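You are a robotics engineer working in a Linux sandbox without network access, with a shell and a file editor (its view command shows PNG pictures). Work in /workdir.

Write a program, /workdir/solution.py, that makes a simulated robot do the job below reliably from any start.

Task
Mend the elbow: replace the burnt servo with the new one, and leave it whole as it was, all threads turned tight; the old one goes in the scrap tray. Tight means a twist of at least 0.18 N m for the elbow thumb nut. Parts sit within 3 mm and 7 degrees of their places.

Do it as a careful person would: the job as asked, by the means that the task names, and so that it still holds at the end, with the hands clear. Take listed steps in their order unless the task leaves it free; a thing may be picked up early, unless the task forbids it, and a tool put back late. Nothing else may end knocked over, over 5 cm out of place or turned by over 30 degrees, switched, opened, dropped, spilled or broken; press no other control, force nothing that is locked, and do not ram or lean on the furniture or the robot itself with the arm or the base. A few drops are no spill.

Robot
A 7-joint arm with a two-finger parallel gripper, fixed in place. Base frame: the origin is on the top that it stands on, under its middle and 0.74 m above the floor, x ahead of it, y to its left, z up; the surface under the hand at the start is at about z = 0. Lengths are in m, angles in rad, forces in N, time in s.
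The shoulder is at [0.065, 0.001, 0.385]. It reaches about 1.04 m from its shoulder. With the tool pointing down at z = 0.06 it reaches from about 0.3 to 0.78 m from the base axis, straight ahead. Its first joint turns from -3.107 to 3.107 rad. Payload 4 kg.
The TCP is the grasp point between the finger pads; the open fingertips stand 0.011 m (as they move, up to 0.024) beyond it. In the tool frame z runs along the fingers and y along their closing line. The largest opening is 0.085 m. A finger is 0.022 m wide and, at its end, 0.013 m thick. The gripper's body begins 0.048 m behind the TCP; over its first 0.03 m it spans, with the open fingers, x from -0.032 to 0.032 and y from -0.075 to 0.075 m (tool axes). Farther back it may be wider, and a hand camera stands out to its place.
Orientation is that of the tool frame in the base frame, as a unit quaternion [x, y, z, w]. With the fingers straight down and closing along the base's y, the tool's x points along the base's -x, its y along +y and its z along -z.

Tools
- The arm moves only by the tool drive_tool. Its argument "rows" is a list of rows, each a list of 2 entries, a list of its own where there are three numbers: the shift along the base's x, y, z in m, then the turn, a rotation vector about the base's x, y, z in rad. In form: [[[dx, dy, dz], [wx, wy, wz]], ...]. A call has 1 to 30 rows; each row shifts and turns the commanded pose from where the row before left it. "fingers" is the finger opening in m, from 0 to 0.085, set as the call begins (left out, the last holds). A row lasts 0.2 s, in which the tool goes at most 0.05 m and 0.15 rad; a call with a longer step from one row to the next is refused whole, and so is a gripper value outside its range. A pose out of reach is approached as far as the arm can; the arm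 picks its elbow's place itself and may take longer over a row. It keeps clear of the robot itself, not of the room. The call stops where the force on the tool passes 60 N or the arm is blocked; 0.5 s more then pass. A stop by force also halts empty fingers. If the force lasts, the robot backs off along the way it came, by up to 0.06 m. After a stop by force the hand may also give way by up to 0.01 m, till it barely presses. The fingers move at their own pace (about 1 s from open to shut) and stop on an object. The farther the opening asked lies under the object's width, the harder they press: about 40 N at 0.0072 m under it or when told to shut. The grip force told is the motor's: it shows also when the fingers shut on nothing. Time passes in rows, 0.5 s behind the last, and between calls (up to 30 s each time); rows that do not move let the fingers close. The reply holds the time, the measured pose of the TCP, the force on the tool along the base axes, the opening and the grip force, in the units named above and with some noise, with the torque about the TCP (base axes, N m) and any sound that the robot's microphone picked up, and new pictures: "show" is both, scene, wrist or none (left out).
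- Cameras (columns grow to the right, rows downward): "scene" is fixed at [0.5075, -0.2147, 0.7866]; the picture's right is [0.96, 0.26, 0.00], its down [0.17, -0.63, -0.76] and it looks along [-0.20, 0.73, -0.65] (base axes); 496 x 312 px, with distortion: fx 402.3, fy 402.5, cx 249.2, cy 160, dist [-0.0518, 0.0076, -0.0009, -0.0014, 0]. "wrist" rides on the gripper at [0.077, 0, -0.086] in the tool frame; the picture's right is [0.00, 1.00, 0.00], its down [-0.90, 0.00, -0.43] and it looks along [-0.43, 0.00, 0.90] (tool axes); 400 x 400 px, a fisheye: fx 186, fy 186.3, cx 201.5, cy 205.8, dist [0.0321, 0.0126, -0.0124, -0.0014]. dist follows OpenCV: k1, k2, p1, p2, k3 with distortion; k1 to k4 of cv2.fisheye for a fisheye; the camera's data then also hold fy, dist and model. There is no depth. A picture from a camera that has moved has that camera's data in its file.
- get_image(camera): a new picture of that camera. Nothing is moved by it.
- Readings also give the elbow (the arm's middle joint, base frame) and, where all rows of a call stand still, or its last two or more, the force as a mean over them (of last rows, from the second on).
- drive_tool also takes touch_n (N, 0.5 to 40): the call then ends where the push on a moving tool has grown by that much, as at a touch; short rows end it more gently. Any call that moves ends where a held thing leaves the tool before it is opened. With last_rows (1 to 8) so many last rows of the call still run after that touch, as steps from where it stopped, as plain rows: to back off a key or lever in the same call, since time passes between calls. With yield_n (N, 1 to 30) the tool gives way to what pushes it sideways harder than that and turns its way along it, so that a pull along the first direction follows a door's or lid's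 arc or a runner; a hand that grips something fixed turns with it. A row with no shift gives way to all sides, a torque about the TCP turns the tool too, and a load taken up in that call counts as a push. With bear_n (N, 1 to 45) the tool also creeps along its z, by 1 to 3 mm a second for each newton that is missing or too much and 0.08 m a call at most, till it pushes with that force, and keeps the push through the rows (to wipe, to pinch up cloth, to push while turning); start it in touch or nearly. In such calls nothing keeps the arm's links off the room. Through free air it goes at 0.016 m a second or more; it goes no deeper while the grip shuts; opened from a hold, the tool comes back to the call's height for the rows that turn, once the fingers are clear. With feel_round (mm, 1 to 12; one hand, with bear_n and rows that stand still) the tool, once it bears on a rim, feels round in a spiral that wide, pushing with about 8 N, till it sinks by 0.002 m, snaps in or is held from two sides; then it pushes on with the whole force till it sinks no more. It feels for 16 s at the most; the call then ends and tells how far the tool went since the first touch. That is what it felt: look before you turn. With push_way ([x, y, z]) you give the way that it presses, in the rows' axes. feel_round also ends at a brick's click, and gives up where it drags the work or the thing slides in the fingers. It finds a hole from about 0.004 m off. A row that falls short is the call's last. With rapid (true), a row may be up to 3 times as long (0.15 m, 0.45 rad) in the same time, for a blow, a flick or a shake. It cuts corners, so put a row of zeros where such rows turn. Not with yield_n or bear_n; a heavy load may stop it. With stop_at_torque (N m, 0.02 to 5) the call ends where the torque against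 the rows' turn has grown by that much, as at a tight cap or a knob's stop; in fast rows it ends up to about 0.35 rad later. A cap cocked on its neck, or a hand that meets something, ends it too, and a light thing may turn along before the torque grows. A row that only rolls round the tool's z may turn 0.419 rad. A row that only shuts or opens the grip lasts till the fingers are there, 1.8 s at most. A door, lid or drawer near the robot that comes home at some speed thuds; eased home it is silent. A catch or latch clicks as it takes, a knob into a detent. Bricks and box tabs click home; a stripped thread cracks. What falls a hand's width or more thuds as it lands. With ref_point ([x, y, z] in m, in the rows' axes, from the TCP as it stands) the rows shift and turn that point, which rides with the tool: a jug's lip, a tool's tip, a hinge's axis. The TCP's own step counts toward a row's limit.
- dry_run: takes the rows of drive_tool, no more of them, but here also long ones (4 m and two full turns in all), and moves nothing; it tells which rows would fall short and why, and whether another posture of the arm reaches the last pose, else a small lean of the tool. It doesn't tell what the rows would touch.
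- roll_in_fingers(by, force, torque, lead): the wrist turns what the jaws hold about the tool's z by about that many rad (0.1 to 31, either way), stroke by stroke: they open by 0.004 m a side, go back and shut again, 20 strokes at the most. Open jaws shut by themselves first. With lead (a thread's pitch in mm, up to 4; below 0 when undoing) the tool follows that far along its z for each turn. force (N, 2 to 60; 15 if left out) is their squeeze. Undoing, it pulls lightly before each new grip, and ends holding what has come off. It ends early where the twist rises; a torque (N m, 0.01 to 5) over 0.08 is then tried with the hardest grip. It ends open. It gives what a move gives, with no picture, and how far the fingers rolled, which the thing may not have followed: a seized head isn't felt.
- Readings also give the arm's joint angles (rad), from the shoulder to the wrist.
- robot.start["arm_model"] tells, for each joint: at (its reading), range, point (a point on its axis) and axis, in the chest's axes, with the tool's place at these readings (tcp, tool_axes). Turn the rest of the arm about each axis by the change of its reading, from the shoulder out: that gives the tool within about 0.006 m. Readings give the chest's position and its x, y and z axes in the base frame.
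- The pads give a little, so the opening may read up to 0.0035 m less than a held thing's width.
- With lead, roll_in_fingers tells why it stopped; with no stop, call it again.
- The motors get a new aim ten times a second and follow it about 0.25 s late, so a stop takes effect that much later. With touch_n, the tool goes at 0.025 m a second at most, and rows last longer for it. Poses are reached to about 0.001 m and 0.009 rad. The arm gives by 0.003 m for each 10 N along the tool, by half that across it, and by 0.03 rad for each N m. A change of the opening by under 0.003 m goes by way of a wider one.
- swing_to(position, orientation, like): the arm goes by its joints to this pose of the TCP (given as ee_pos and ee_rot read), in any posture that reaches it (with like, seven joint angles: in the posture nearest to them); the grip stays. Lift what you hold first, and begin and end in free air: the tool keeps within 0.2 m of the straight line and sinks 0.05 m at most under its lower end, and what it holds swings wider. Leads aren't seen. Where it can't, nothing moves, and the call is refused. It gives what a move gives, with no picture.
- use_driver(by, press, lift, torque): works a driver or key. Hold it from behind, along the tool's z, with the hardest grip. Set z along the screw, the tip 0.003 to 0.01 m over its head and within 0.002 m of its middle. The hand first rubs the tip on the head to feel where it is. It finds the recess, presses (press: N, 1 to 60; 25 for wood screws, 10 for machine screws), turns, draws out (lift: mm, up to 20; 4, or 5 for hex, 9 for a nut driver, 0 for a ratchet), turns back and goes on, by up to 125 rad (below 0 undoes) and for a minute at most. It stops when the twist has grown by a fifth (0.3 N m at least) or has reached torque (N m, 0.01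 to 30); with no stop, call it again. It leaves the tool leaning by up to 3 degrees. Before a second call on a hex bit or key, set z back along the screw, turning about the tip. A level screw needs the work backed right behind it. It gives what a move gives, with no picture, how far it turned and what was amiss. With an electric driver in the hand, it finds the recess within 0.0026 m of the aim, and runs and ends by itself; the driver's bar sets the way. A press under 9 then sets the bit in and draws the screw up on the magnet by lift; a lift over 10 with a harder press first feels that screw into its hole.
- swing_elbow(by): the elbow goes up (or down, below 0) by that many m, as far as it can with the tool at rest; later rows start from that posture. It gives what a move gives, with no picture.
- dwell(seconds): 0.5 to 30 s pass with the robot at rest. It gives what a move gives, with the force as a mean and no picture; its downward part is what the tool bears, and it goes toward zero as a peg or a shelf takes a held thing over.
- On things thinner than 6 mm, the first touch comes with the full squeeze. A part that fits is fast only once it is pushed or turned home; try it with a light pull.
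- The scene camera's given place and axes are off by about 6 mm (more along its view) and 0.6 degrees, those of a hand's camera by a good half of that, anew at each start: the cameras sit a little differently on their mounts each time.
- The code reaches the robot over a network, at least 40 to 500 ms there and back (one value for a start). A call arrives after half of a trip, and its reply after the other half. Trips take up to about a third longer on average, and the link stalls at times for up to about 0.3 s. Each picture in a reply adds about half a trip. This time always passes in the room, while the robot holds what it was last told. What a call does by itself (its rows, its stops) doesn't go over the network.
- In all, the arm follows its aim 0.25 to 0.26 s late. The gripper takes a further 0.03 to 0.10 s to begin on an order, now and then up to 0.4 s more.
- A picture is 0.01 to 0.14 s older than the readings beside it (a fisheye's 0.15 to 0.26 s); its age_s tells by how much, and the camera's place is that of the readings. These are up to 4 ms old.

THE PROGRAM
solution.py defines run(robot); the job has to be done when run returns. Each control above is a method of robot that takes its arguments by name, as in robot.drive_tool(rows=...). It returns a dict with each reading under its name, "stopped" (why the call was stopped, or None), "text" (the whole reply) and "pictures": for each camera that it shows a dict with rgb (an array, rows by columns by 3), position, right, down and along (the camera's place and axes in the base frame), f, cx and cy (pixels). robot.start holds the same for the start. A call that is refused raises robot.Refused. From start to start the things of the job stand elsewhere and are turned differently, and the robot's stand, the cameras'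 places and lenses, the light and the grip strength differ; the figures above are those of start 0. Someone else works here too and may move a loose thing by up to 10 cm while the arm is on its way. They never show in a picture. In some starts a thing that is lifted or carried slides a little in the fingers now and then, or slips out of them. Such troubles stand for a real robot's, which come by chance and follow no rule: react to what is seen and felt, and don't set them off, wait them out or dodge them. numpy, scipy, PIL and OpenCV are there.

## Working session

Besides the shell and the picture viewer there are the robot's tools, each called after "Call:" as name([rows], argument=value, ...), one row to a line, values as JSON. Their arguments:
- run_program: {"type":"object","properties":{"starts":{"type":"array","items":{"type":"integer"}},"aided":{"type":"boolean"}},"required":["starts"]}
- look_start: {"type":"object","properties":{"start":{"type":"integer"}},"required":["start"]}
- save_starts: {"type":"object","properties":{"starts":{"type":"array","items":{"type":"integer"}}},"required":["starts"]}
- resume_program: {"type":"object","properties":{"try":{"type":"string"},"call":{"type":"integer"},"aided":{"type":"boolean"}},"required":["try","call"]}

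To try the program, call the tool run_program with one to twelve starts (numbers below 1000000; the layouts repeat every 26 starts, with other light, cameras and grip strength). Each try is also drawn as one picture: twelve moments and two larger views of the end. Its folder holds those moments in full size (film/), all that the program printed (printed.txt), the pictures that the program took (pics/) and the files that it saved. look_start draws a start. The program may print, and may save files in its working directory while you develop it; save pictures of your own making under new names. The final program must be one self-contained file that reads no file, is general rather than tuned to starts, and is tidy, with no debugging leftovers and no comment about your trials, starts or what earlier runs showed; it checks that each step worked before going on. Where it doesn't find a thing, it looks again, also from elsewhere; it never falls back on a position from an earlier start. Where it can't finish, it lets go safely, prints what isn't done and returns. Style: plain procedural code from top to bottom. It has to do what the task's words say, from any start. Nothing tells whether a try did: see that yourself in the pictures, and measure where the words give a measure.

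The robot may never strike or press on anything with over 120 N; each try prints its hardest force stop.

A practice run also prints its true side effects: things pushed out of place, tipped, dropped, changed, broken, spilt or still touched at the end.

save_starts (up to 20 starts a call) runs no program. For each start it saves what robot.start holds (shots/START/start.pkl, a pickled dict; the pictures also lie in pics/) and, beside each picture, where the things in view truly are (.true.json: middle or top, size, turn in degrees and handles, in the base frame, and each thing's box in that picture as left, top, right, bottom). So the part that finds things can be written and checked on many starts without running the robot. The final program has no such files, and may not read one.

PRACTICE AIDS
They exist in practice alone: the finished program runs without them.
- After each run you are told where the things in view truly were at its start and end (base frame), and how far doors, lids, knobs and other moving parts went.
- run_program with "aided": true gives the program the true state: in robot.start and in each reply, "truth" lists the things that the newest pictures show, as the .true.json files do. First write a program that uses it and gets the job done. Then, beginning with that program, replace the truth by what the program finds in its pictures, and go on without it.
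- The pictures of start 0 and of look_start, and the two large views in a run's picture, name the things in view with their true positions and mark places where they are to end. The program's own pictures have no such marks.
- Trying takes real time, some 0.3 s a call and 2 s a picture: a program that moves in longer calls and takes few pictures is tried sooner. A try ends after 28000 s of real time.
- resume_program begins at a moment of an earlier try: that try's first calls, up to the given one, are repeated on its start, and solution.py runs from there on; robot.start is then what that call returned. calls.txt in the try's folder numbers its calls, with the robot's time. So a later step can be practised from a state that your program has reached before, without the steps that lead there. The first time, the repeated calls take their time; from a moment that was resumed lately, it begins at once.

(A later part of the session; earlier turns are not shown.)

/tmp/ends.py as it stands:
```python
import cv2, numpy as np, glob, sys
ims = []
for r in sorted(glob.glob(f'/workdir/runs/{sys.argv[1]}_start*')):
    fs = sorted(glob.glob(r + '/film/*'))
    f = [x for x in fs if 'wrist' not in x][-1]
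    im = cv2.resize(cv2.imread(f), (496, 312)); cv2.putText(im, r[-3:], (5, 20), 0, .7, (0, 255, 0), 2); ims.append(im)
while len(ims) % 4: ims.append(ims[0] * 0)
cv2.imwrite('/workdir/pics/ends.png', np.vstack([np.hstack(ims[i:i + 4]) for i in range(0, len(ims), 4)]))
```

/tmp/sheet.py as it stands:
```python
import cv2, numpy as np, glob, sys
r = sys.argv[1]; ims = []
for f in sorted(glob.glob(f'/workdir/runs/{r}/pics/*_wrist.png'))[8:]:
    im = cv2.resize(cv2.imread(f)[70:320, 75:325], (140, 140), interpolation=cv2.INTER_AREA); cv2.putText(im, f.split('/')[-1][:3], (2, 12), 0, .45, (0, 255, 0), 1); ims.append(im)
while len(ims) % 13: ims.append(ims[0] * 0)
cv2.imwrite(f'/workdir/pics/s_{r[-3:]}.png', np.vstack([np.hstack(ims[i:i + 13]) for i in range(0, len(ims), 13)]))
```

View /workdir/runs/060_start342/film.png

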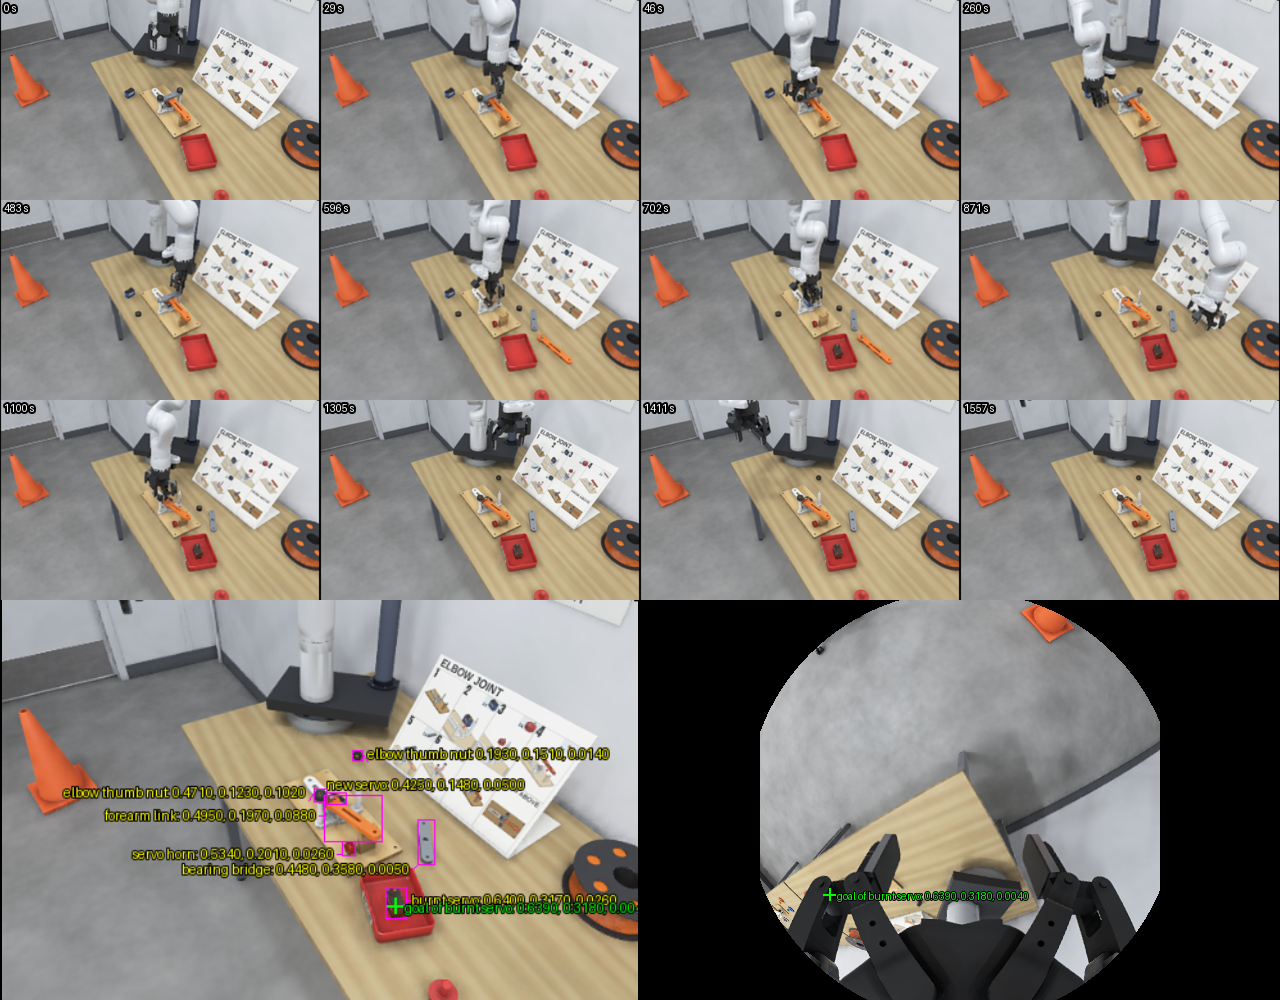

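Call:
run_program(starts=[352,353,354,355,356,357,358,359,360,361,362,363])

```text
start 352: the program ran to its end; ended at 1375 s after 333 calls; force stops 0; side effects: none; picture: runs/061_start352/film.png
truly, at the start (base frame, m): new servo middle [0.735, 0.121, 0.022], turned -76.0 degrees; forearm link middle [0.715, -0.004, 0.083], turned 180.0 degrees; bearing bridge middle [0.78, -0.004, 0.089], turned 180.0 degrees; elbow thumb nut middle [0.78, 0.046, 0.102], turned 180.0 degrees; elbow thumb nut middle [0.78, -0.054, 0.102], turned 180.0 degrees; burnt servo middle [0.791, -0.004, 0.044], turned 180.0 degrees; scrap top [0.464, -0.112, 0.004], turned 172.0 degrees; orange filament spool middle [0.32, -0.374, 0.033], turned -163.0 degrees; scrap tray middle [0.464, -0.112, 0.018], turned 172.0 degrees
truly, at the end (base frame, m): new servo middle [0.791, -0.004, 0.044], turned 180.0 degrees; servo horn middle [0.781, -0.004, 0.069], turned -180.0 degrees; forearm link middle [0.716, -0.003, 0.083], turned -180.0 degrees; bearing bridge middle [0.781, -0.004, 0.089], turned -180.0 degrees; elbow thumb nut middle [0.78, 0.046, 0.102], turned -72.0 degrees; elbow thumb nut middle [0.78, -0.054, 0.102], turned -73.0 degrees; burnt servo middle [0.466, -0.11, 0.026], turned 173.0 degrees; scrap top [0.464, -0.112, 0.004], turned 172.0 degrees; scrap tray middle [0.464, -0.112, 0.018], turned 172.0 degrees; output flange middle [0.34, 0.066, 0.029], turned -167.0 degrees; orange filament spool middle [0.32, -0.374, 0.033], turned -163.0 degrees; elbow leaflet middle [0.806, -0.299, 0.133], turned 167.0 degrees
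Done: the new servo is in, both nuts are tight, and the burnt servo is in the tray.

start 353: the program ran to its end; ended at 1375 s after 356 calls; force stops 0; side effects: none; picture: runs/061_start353/film.png
truly, at the start (base frame, m): new servo middle [0.035, -0.258, 0.022], turned -22.0 degrees; forearm link middle [0.485, -0.246, 0.083], turned 0.0 degrees; bearing bridge middle [0.42, -0.246, 0.089], turned 0.0 degrees; elbow thumb nut middle [0.42, -0.296, 0.102], turned 0.0 degrees; elbow thumb nut middle [0.42, -0.196, 0.102], turned 0.0 degrees; burnt servo middle [0.409, -0.246, 0.044], turned 0.0 degrees; scrap top [0.785, -0.149, 0.004], turned 16.0 degrees; elbow leaflet middle [0.397, 0.064, 0.133], turned -1.0 degrees
truly, at the end (base frame, m): new servo middle [0.409, -0.246, 0.044], turned 0.0 degrees; forearm link middle [0.485, -0.246, 0.083], turned 0.0 degrees; bearing bridge middle [0.42, -0.246, 0.089], turned 0.0 degrees; elbow thumb nut middle [0.42, -0.296, 0.102], turned 97.0 degrees; elbow thumb nut middle [0.42, -0.196, 0.102], turned 170.0 degrees; burnt servo middle [0.782, -0.148, 0.026], turned 16.0 degrees; scrap top [0.785, -0.149, 0.004], turned 16.0 degrees; scrap tray middle [0.785, -0.149, 0.018], turned 16.0 degrees; output flange middle [0.86, -0.316, 0.029], turned 13.0 degrees; orange filament spool middle [0.88, 0.124, 0.033], turned 17.0 degrees; elbow leaflet middle [0.397, 0.064, 0.133], turned -1.0 degrees
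Done: the new servo is in, both nuts are tight, and the burnt servo is in the tray.

start 354: the program ran to its end; ended at 1390 s after 334 calls; force stops 0; side effects: none; picture: runs/061_start354/film.png
truly, at the start (base frame, m): new servo middle [0.244, 0.388, 0.022], turned -54.0 degrees; servo horn middle [0.365, 0.3, 0.069], turned 45.0 degrees; forearm link middle [0.411, 0.346, 0.083], turned 45.0 degrees; bearing bridge middle [0.365, 0.3, 0.089], turned 45.0 degrees; elbow thumb nut middle [0.4, 0.264, 0.102], turned 45.0 degrees; elbow thumb nut middle [0.33, 0.335, 0.102], turned 45.0 degrees; burnt servo middle [0.357, 0.292, 0.044], turned 45.0 degrees; scrap top [0.538, 0.549, 0.004], turned 53.0 degrees; elbow leaflet middle [0.096, 0.533, 0.133], turned 53.0 degrees; scrap tray middle [0.538, 0.549, 0.018], turned 53.0 degrees
truly, at the end (base frame, m): new servo middle [0.357, 0.292, 0.044], turned 45.0 degrees; servo horn middle [0.365, 0.3, 0.069], turned 45.0 degrees; forearm link middle [0.411, 0.346, 0.083], turned 45.0 degrees; bearing bridge middle [0.365, 0.3, 0.089], turned 45.0 degrees; elbow thumb nut middle [0.4, 0.264, 0.102], turned -51.0 degrees; elbow thumb nut middle [0.33, 0.335, 0.102], turned -36.0 degrees; burnt servo middle [0.535, 0.549, 0.026], turned 53.0 degrees; scrap top [0.538, 0.549, 0.004], turned 53.0 degrees; scrap tray middle [0.538, 0.549, 0.018], turned 53.0 degrees; output flange middle [0.725, 0.561, 0.029], turned 58.0 degrees; orange filament spool middle [0.429, 0.887, 0.033], turned 62.0 degrees; elbow leaflet middle [0.096, 0.533, 0.133], turned 53.0 degrees
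Done: the new servo is in, both nuts are tight, and the burnt servo is in the tray.

start 355: the program ran to its end; ended at 1410 s after 321 calls; force stops 0; side effects: none; picture: runs/061_start355/film.png
truly, at the start (base frame, m): new servo middle [0.394, -0.147, 0.022], turned 92.0 degrees; forearm link middle [0.588, 0.169, 0.083], turned 45.0 degrees; bearing bridge middle [0.542, 0.123, 0.089], turned 45.0 degrees; elbow thumb nut middle [0.577, 0.088, 0.102], turned 45.0 degrees; elbow thumb nut middle [0.506, 0.158, 0.102], turned 45.0 degrees; burnt servo middle [0.534, 0.115, 0.044], turned 45.0 degrees; scrap top [0.716, 0.467, 0.004], turned 18.0 degrees; elbow leaflet middle [0.335, 0.277, 0.133], turned 34.0 degrees
truly, at the end (base frame, m): new servo middle [0.534, 0.115, 0.044], turned 45.0 degrees; forearm link middle [0.588, 0.17, 0.083], turned 45.0 degrees; bearing bridge middle [0.543, 0.123, 0.089], turned 45.0 degrees; elbow thumb nut middle [0.577, 0.088, 0.102], turned 164.0 degrees; elbow thumb nut middle [0.506, 0.158, 0.102], turned 118.0 degrees; burnt servo middle [0.71, 0.465, 0.026], turned -163.0 degrees; scrap top [0.716, 0.467, 0.004], turned 18.0 degrees; scrap tray middle [0.716, 0.467, 0.018], turned 18.0 degrees; elbow leaflet middle [0.335, 0.277, 0.133], turned 34.0 degrees; output flange middle [0.902, 0.385, 0.029], turned 58.0 degrees; orange filament spool middle [0.605, 0.71, 0.033], turned 62.0 degrees
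Done: the new servo is in, both nuts are tight, and the burnt servo is in the tray.

start 356: the program ran to its end; ended at 1505 s after 351 calls; force stops 0; side effects: none; picture: runs/061_start356/film.png
truly, at the start (base frame, m): new servo middle [0.595, 0.016, 0.022], turned -37.0 degrees; forearm link middle [0.715, -0.004, 0.083], turned 180.0 degrees; bearing bridge middle [0.78, -0.004, 0.089], turned 180.0 degrees; elbow thumb nut middle [0.78, 0.046, 0.102], turned 180.0 degrees; elbow thumb nut middle [0.78, -0.054, 0.102], turned 180.0 degrees; burnt servo middle [0.791, -0.004, 0.044], turned 180.0 degrees; scrap top [0.456, -0.081, 0.004], turned -158.0 degrees; scrap tray middle [0.456, -0.081, 0.018], turned -158.0 degrees; output flange middle [0.34, 0.066, 0.029], turned -167.0 degrees; elbow leaflet middle [0.689, -0.339, 0.133], turned 168.0 degrees; orange filament spool middle [0.32, -0.374, 0.033], turned -163.0 degrees
truly, at the end (base frame, m): new servo middle [0.791, -0.004, 0.044], turned 180.0 degrees; servo horn middle [0.78, -0.004, 0.069], turned 180.0 degrees; forearm link middle [0.715, -0.004, 0.083], turned 180.0 degrees; bearing bridge middle [0.781, -0.004, 0.089], turned 180.0 degrees; elbow thumb nut middle [0.78, 0.046, 0.102], turned -75.0 degrees; elbow thumb nut middle [0.78, -0.054, 0.102], turned -71.0 degrees; burnt servo middle [0.461, -0.085, 0.026], turned -158.0 degrees; scrap top [0.456, -0.081, 0.004], turned -158.0 degrees; scrap tray middle [0.456, -0.081, 0.018], turned -158.0 degrees; output flange middle [0.34, 0.066, 0.029], turned -167.0 degrees; elbow leaflet middle [0.689, -0.339, 0.133], turned 168.0 degrees; orange filament spool middle [0.32, -0.374, 0.033], turned -163.0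 degrees
Done: the new servo is in, both nuts are tight, and the burnt servo is in the tray.

start 357: the program ran to its end; ended at 1655 s after 478 calls; force stops 0; side effects: none; picture: runs/061_start357/film.png
truly, at the start (base frame, m): new servo middle [0.286, -0.197, 0.022], turned -115.0 degrees; forearm link middle [0.517, 0.169, 0.083], turned 45.0 degrees; bearing bridge middle [0.471, 0.123, 0.089], turned 45.0 degrees; elbow thumb nut middle [0.506, 0.088, 0.102], turned 45.0 degrees; elbow thumb nut middle [0.436, 0.158, 0.102], turned 45.0 degrees; burnt servo middle [0.463, 0.115, 0.044], turned 45.0 degrees; scrap top [0.63, 0.318, 0.004], turned 34.0 degrees
truly, at the end (base frame, m): new servo middle [0.464, 0.115, 0.044], turned 45.0 degrees; forearm link middle [0.517, 0.169, 0.083], turned 45.0 degrees; bearing bridge middle [0.472, 0.123, 0.089], turned 45.0 degrees; elbow thumb nut middle [0.506, 0.088, 0.102], turned 163.0 degrees; elbow thumb nut middle [0.436, 0.158, 0.102], turned 12.0 degrees; burnt servo middle [0.632, 0.31, 0.027], turned 118.0 degrees; scrap top [0.63, 0.318, 0.004], turned 34.0 degrees; scrap tray middle [0.63, 0.318, 0.018], turned 34.0 degrees; output flange middle [0.832, 0.385, 0.029], turned 58.0 degrees; elbow leaflet middle [0.267, 0.438, 0.133], turned 50.0 degrees
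Done: the new servo is in, both nuts are tight, and the burnt servo is in the tray.

start 358: the program ran to its end; ended at 1331 s after 313 calls; force stops 0; side effects: none; picture: runs/061_start358/film.png
truly, at the start (base frame, m): new servo middle [0.231, -0.217, 0.022], turned 99.0 degrees; servo horn middle [0.47, -0.146, 0.069], turned 0.0 degrees; forearm link middle [0.535, -0.146, 0.083], turned 0.0 degrees; bearing bridge middle [0.47, -0.146, 0.089], turned 0.0 degrees; elbow thumb nut middle [0.47, -0.196, 0.102], turned 0.0 degrees; elbow thumb nut middle [0.47, -0.096, 0.102], turned 0.0 degrees; burnt servo middle [0.459, -0.146, 0.044], turned 0.0 degrees; scrap top [0.855, -0.102, 0.004], turned 8.0 degrees
truly, at the end (base frame, m): new servo middle [0.459, -0.146, 0.044], turned 0.0 degrees; servo horn middle [0.471, -0.146, 0.069], turned 0.0 degrees; forearm link middle [0.535, -0.146, 0.083], turned 0.0 degrees; bearing bridge middle [0.47, -0.146, 0.089], turned 0.0 degrees; elbow thumb nut middle [0.47, -0.196, 0.102], turned 27.0 degrees; elbow thumb nut middle [0.47, -0.096, 0.102], turned 143.0 degrees; burnt servo middle [0.848, -0.098, 0.026], turned 7.0 degrees; scrap top [0.855, -0.102, 0.004], turned 8.0 degrees; scrap tray middle [0.855, -0.102, 0.018], turned 8.0 degrees; output flange middle [0.91, -0.216, 0.029], turned 13.0 degrees; elbow leaflet middle [0.563, 0.157, 0.133], turned -15.0 degrees; orange filament spool middle [0.93, 0.224, 0.033], turned 17.0 degrees
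Done: the new servo is in, both nuts are tight, and the burnt servo is in the tray.

start 359: the program ran to its end; ended at 1418 s after 371 calls; force stops 0; side effects: none; picture: runs/061_start359/film.png
truly, at the start (base frame, m): new servo middle [0.03, 0.319, 0.022], turned -142.0 degrees; forearm link middle [0.34, 0.416, 0.083], turned 45.0 degrees; bearing bridge middle [0.294, 0.371, 0.089], turned 45.0 degrees; elbow thumb nut middle [0.33, 0.335, 0.102], turned 45.0 degrees; elbow thumb nut middle [0.259, 0.406, 0.102], turned 45.0 degrees; burnt servo middle [0.286, 0.363, 0.044], turned 45.0 degrees; scrap top [0.46, 0.611, 0.004], turned 62.0 degrees; elbow leaflet middle [0.062, 0.564, 0.133], turned 52.0 degrees
truly, at the end (base frame, m): new servo middle [0.286, 0.363, 0.044], turned 45.0 degrees; forearm link middle [0.34, 0.416, 0.083], turned 45.0 degrees; bearing bridge middle [0.294, 0.371, 0.089], turned 45.0 degrees; elbow thumb nut middle [0.33, 0.335, 0.102], turned -22.0 degrees; elbow thumb nut middle [0.259, 0.406, 0.102], turned 72.0 degrees; burnt servo middle [0.458, 0.612, 0.026], turned -118.0 degrees; scrap top [0.46, 0.611, 0.004], turned 62.0 degrees; scrap tray middle [0.46, 0.611, 0.018], turned 62.0 degrees; output flange middle [0.655, 0.632, 0.029], turned 58.0 degrees; elbow leaflet middle [0.062, 0.564, 0.133], turned 52.0 degrees
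Done: the new servo is in, both nuts are tight, and the burnt servo is in the tray.

start 360: the program ran to its end; ended at 1384 s after 369 calls; force stops 0; side effects: none; picture: runs/061_start360/film.png
truly, at the start (base frame, m): new servo middle [0.279, -0.211, 0.022], turned -102.0 degrees; forearm link middle [0.535, -0.146, 0.083], turned 0.0 degrees; bearing bridge middle [0.47, -0.146, 0.089], turned 0.0 degrees; elbow thumb nut middle [0.47, -0.196, 0.102], turned 0.0 degrees; elbow thumb nut middle [0.47, -0.096, 0.102], turned 0.0 degrees; burnt servo middle [0.459, -0.146, 0.044], turned 0.0 degrees; scrap top [0.767, 0.003, 0.004], turned 1.0 degrees
truly, at the end (base frame, m): new servo middle [0.459, -0.145, 0.044], turned 0.0 degrees; forearm link middle [0.535, -0.145, 0.083], turned 1.0 degrees; bearing bridge middle [0.47, -0.147, 0.089], turned 0.0 degrees; elbow thumb nut middle [0.47, -0.196, 0.102], turned -58.0 degrees; elbow thumb nut middle [0.47, -0.096, 0.102], turned 132.0 degrees; burnt servo middle [0.766, 0.005, 0.026], turned 1.0 degrees; scrap top [0.767, 0.003, 0.004], turned 1.0 degrees; scrap tray middle [0.767, 0.003, 0.018], turned 1.0 degrees; output flange middle [0.91, -0.216, 0.029], turned 13.0 degrees; orange filament spool middle [0.93, 0.224, 0.033], turned 17.0 degrees; elbow leaflet middle [0.361, 0.149, 0.133], turned 1.0 degrees
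Done: the new servo is in, both nuts are tight, and the burnt servo is in the tray.

start 361: the program ran to its end; ended at 1343 s after 348 calls; force stops 0; side effects: none; picture: runs/061_start361/film.png
truly, at the start (base frame, m): new servo middle [0.317, -0.023, 0.022], turned -18.0 degrees; servo horn middle [0.4, 0.194, 0.069], turned 45.0 degrees; forearm link middle [0.446, 0.24, 0.083], turned 45.0 degrees; bearing bridge middle [0.4, 0.194, 0.089], turned 45.0 degrees; elbow thumb nut middle [0.436, 0.158, 0.102], turned 45.0 degrees; elbow thumb nut middle [0.365, 0.229, 0.102], turned 45.0 degrees; burnt servo middle [0.392, 0.186, 0.044], turned 45.0 degrees; scrap top [0.531, 0.484, 0.004], turned 42.0 degrees; elbow leaflet middle [0.223, 0.516, 0.133], turned 45.0 degrees; scrap tray middle [0.531, 0.484, 0.018], turned 42.0 degrees
truly, at the end (base frame, m): new servo middle [0.392, 0.186, 0.044], turned 45.0 degrees; servo horn middle [0.4, 0.194, 0.069], turned 45.0 degrees; forearm link middle [0.446, 0.24, 0.083], turned 45.0 degrees; bearing bridge middle [0.4, 0.193, 0.089], turned 45.0 degrees; elbow thumb nut middle [0.436, 0.158, 0.102], turned -39.0 degrees; elbow thumb nut middle [0.365, 0.229, 0.102], turned -141.0 degrees; burnt servo middle [0.531, 0.481, 0.026], turned -138.0 degrees; scrap top [0.531, 0.484, 0.004], turned 42.0 degrees; scrap tray middle [0.531, 0.484, 0.018], turned 42.0 degrees; output flange middle [0.761, 0.455, 0.029], turned 58.0 degrees; elbow leaflet middle [0.223, 0.516, 0.133], turned 45.0 degrees; orange filament spool middle [0.464, 0.781, 0.033], turned 62.0 degrees
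Done: the new servo is in, both nuts are tight, and the burnt servo is in the tray.

start 362: the program ran to its end; ended at 1480 s after 416 calls; force stops 0; side effects: none; picture: runs/061_start362/film.png
truly, at the start (base frame, m): new servo middle [0.187, -0.194, 0.022], turned -16.0 degrees; forearm link middle [0.054, -0.535, 0.083], turned -90.0 degrees; bearing bridge middle [0.054, -0.47, 0.089], turned -90.0 degrees; elbow thumb nut middle [0.004, -0.47, 0.102], turned -90.0 degrees; elbow thumb nut middle [0.104, -0.47, 0.102], turned -90.0 degrees; burnt servo middle [0.054, -0.459, 0.044], turned -90.0 degrees; scrap top [0.134, -0.693, 0.004], turned -90.0 degrees; elbow leaflet middle [0.332, -0.56, 0.133], turned -82.0 degrees; scrap tray middle [0.134, -0.693, 0.018], turned -90.0 degrees
truly, at the end (base frame, m): new servo middle [0.054, -0.459, 0.044], turned -90.0 degrees; forearm link middle [0.054, -0.535, 0.083], turned -90.0 degrees; bearing bridge middle [0.055, -0.47, 0.089], turned -90.0 degrees; elbow thumb nut middle [0.004, -0.47, 0.102], turned 146.0 degrees; elbow thumb nut middle [0.104, -0.47, 0.102], turned -156.0 degrees; burnt servo middle [0.137, -0.694, 0.026], turned 90.0 degrees; scrap top [0.134, -0.693, 0.004], turned -90.0 degrees; scrap tray middle [0.134, -0.693, 0.018], turned -90.0 degrees; elbow leaflet middle [0.332, -0.56, 0.133], turned -82.0 degrees; output flange middle [-0.016, -0.91, 0.029], turned -77.0 degrees; orange filament spool middle [0.424, -0.93, 0.033], turned -73.0 degrees
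Done: the new servo is in, both nuts are tight, and the burnt servo is in the tray.

start 363: the program ran to its end; ended at 1446 s after 344 calls; force stops 0; side effects: none; picture: runs/061_start363/film.png
truly, at the start (base frame, m): new servo middle [0.117, 0.251, 0.022], turned -174.0 degrees; forearm link middle [0.34, 0.416, 0.083], turned 45.0 degrees; bearing bridge middle [0.294, 0.371, 0.089], turned 45.0 degrees; elbow thumb nut middle [0.33, 0.335, 0.102], turned 45.0 degrees; elbow thumb nut middle [0.259, 0.406, 0.102], turned 45.0 degrees; burnt servo middle [0.286, 0.363, 0.044], turned 45.0 degrees; scrap top [0.473, 0.593, 0.004], turned 66.0 degrees; elbow leaflet middle [0.089, 0.574, 0.133], turned 26.0 degrees
truly, at the end (base frame, m): new servo middle [0.287, 0.363, 0.044], turned 45.0 degrees; forearm link middle [0.341, 0.416, 0.083], turned 45.0 degrees; bearing bridge middle [0.295, 0.371, 0.089], turned 45.0 degrees; elbow thumb nut middle [0.33, 0.335, 0.102], turned -66.0 degrees; elbow thumb nut middle [0.259, 0.406, 0.102], turned 26.0 degrees; burnt servo middle [0.469, 0.592, 0.026], turned -114.0 degrees; scrap top [0.473, 0.593, 0.004], turned 66.0 degrees; scrap tray middle [0.473, 0.593, 0.018], turned 66.0 degrees; output flange middle [0.655, 0.632, 0.029], turned 58.0 degrees; elbow leaflet middle [0.089, 0.574, 0.133], turned 26.0 degrees
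Done: the new servo is in, both nuts are tight, and the burnt servo is in the tray.
```

```bash
cd /workdir; cmp solution.py /tmp/final_060.py && cmp solution.py runs/061_start363/solution.py && echo "solution.py is the tested version"; for r in runs/061_start*; do echo $r $(ls $r/pics/*wrist.png 2>/dev/null | wc -l) $(grep -c roll_in $r/calls.txt) $(grep -c dry_run $r/calls.txt); done; python3 /tmp/ends.py 061; for s in 352 353 354 355 356 357 358 359 360 361 362 363; do python3 /tmp/sheet.py 061_start$s; done
```

```text
solution.py is the tested version
runs/061_start352 75 14 19
runs/061_start353 78 14 25
runs/061_start354 72 14 17
runs/061_start355 72 14 17
runs/061_start356 82 14 18
runs/061_start357 108 15 24
runs/061_start358 70 14 17
runs/061_start359 83 14 20
runs/061_start360 83 14 20
runs/061_start361 77 14 19
runs/061_start362 93 14 22
runs/061_start363 78 14 18
```

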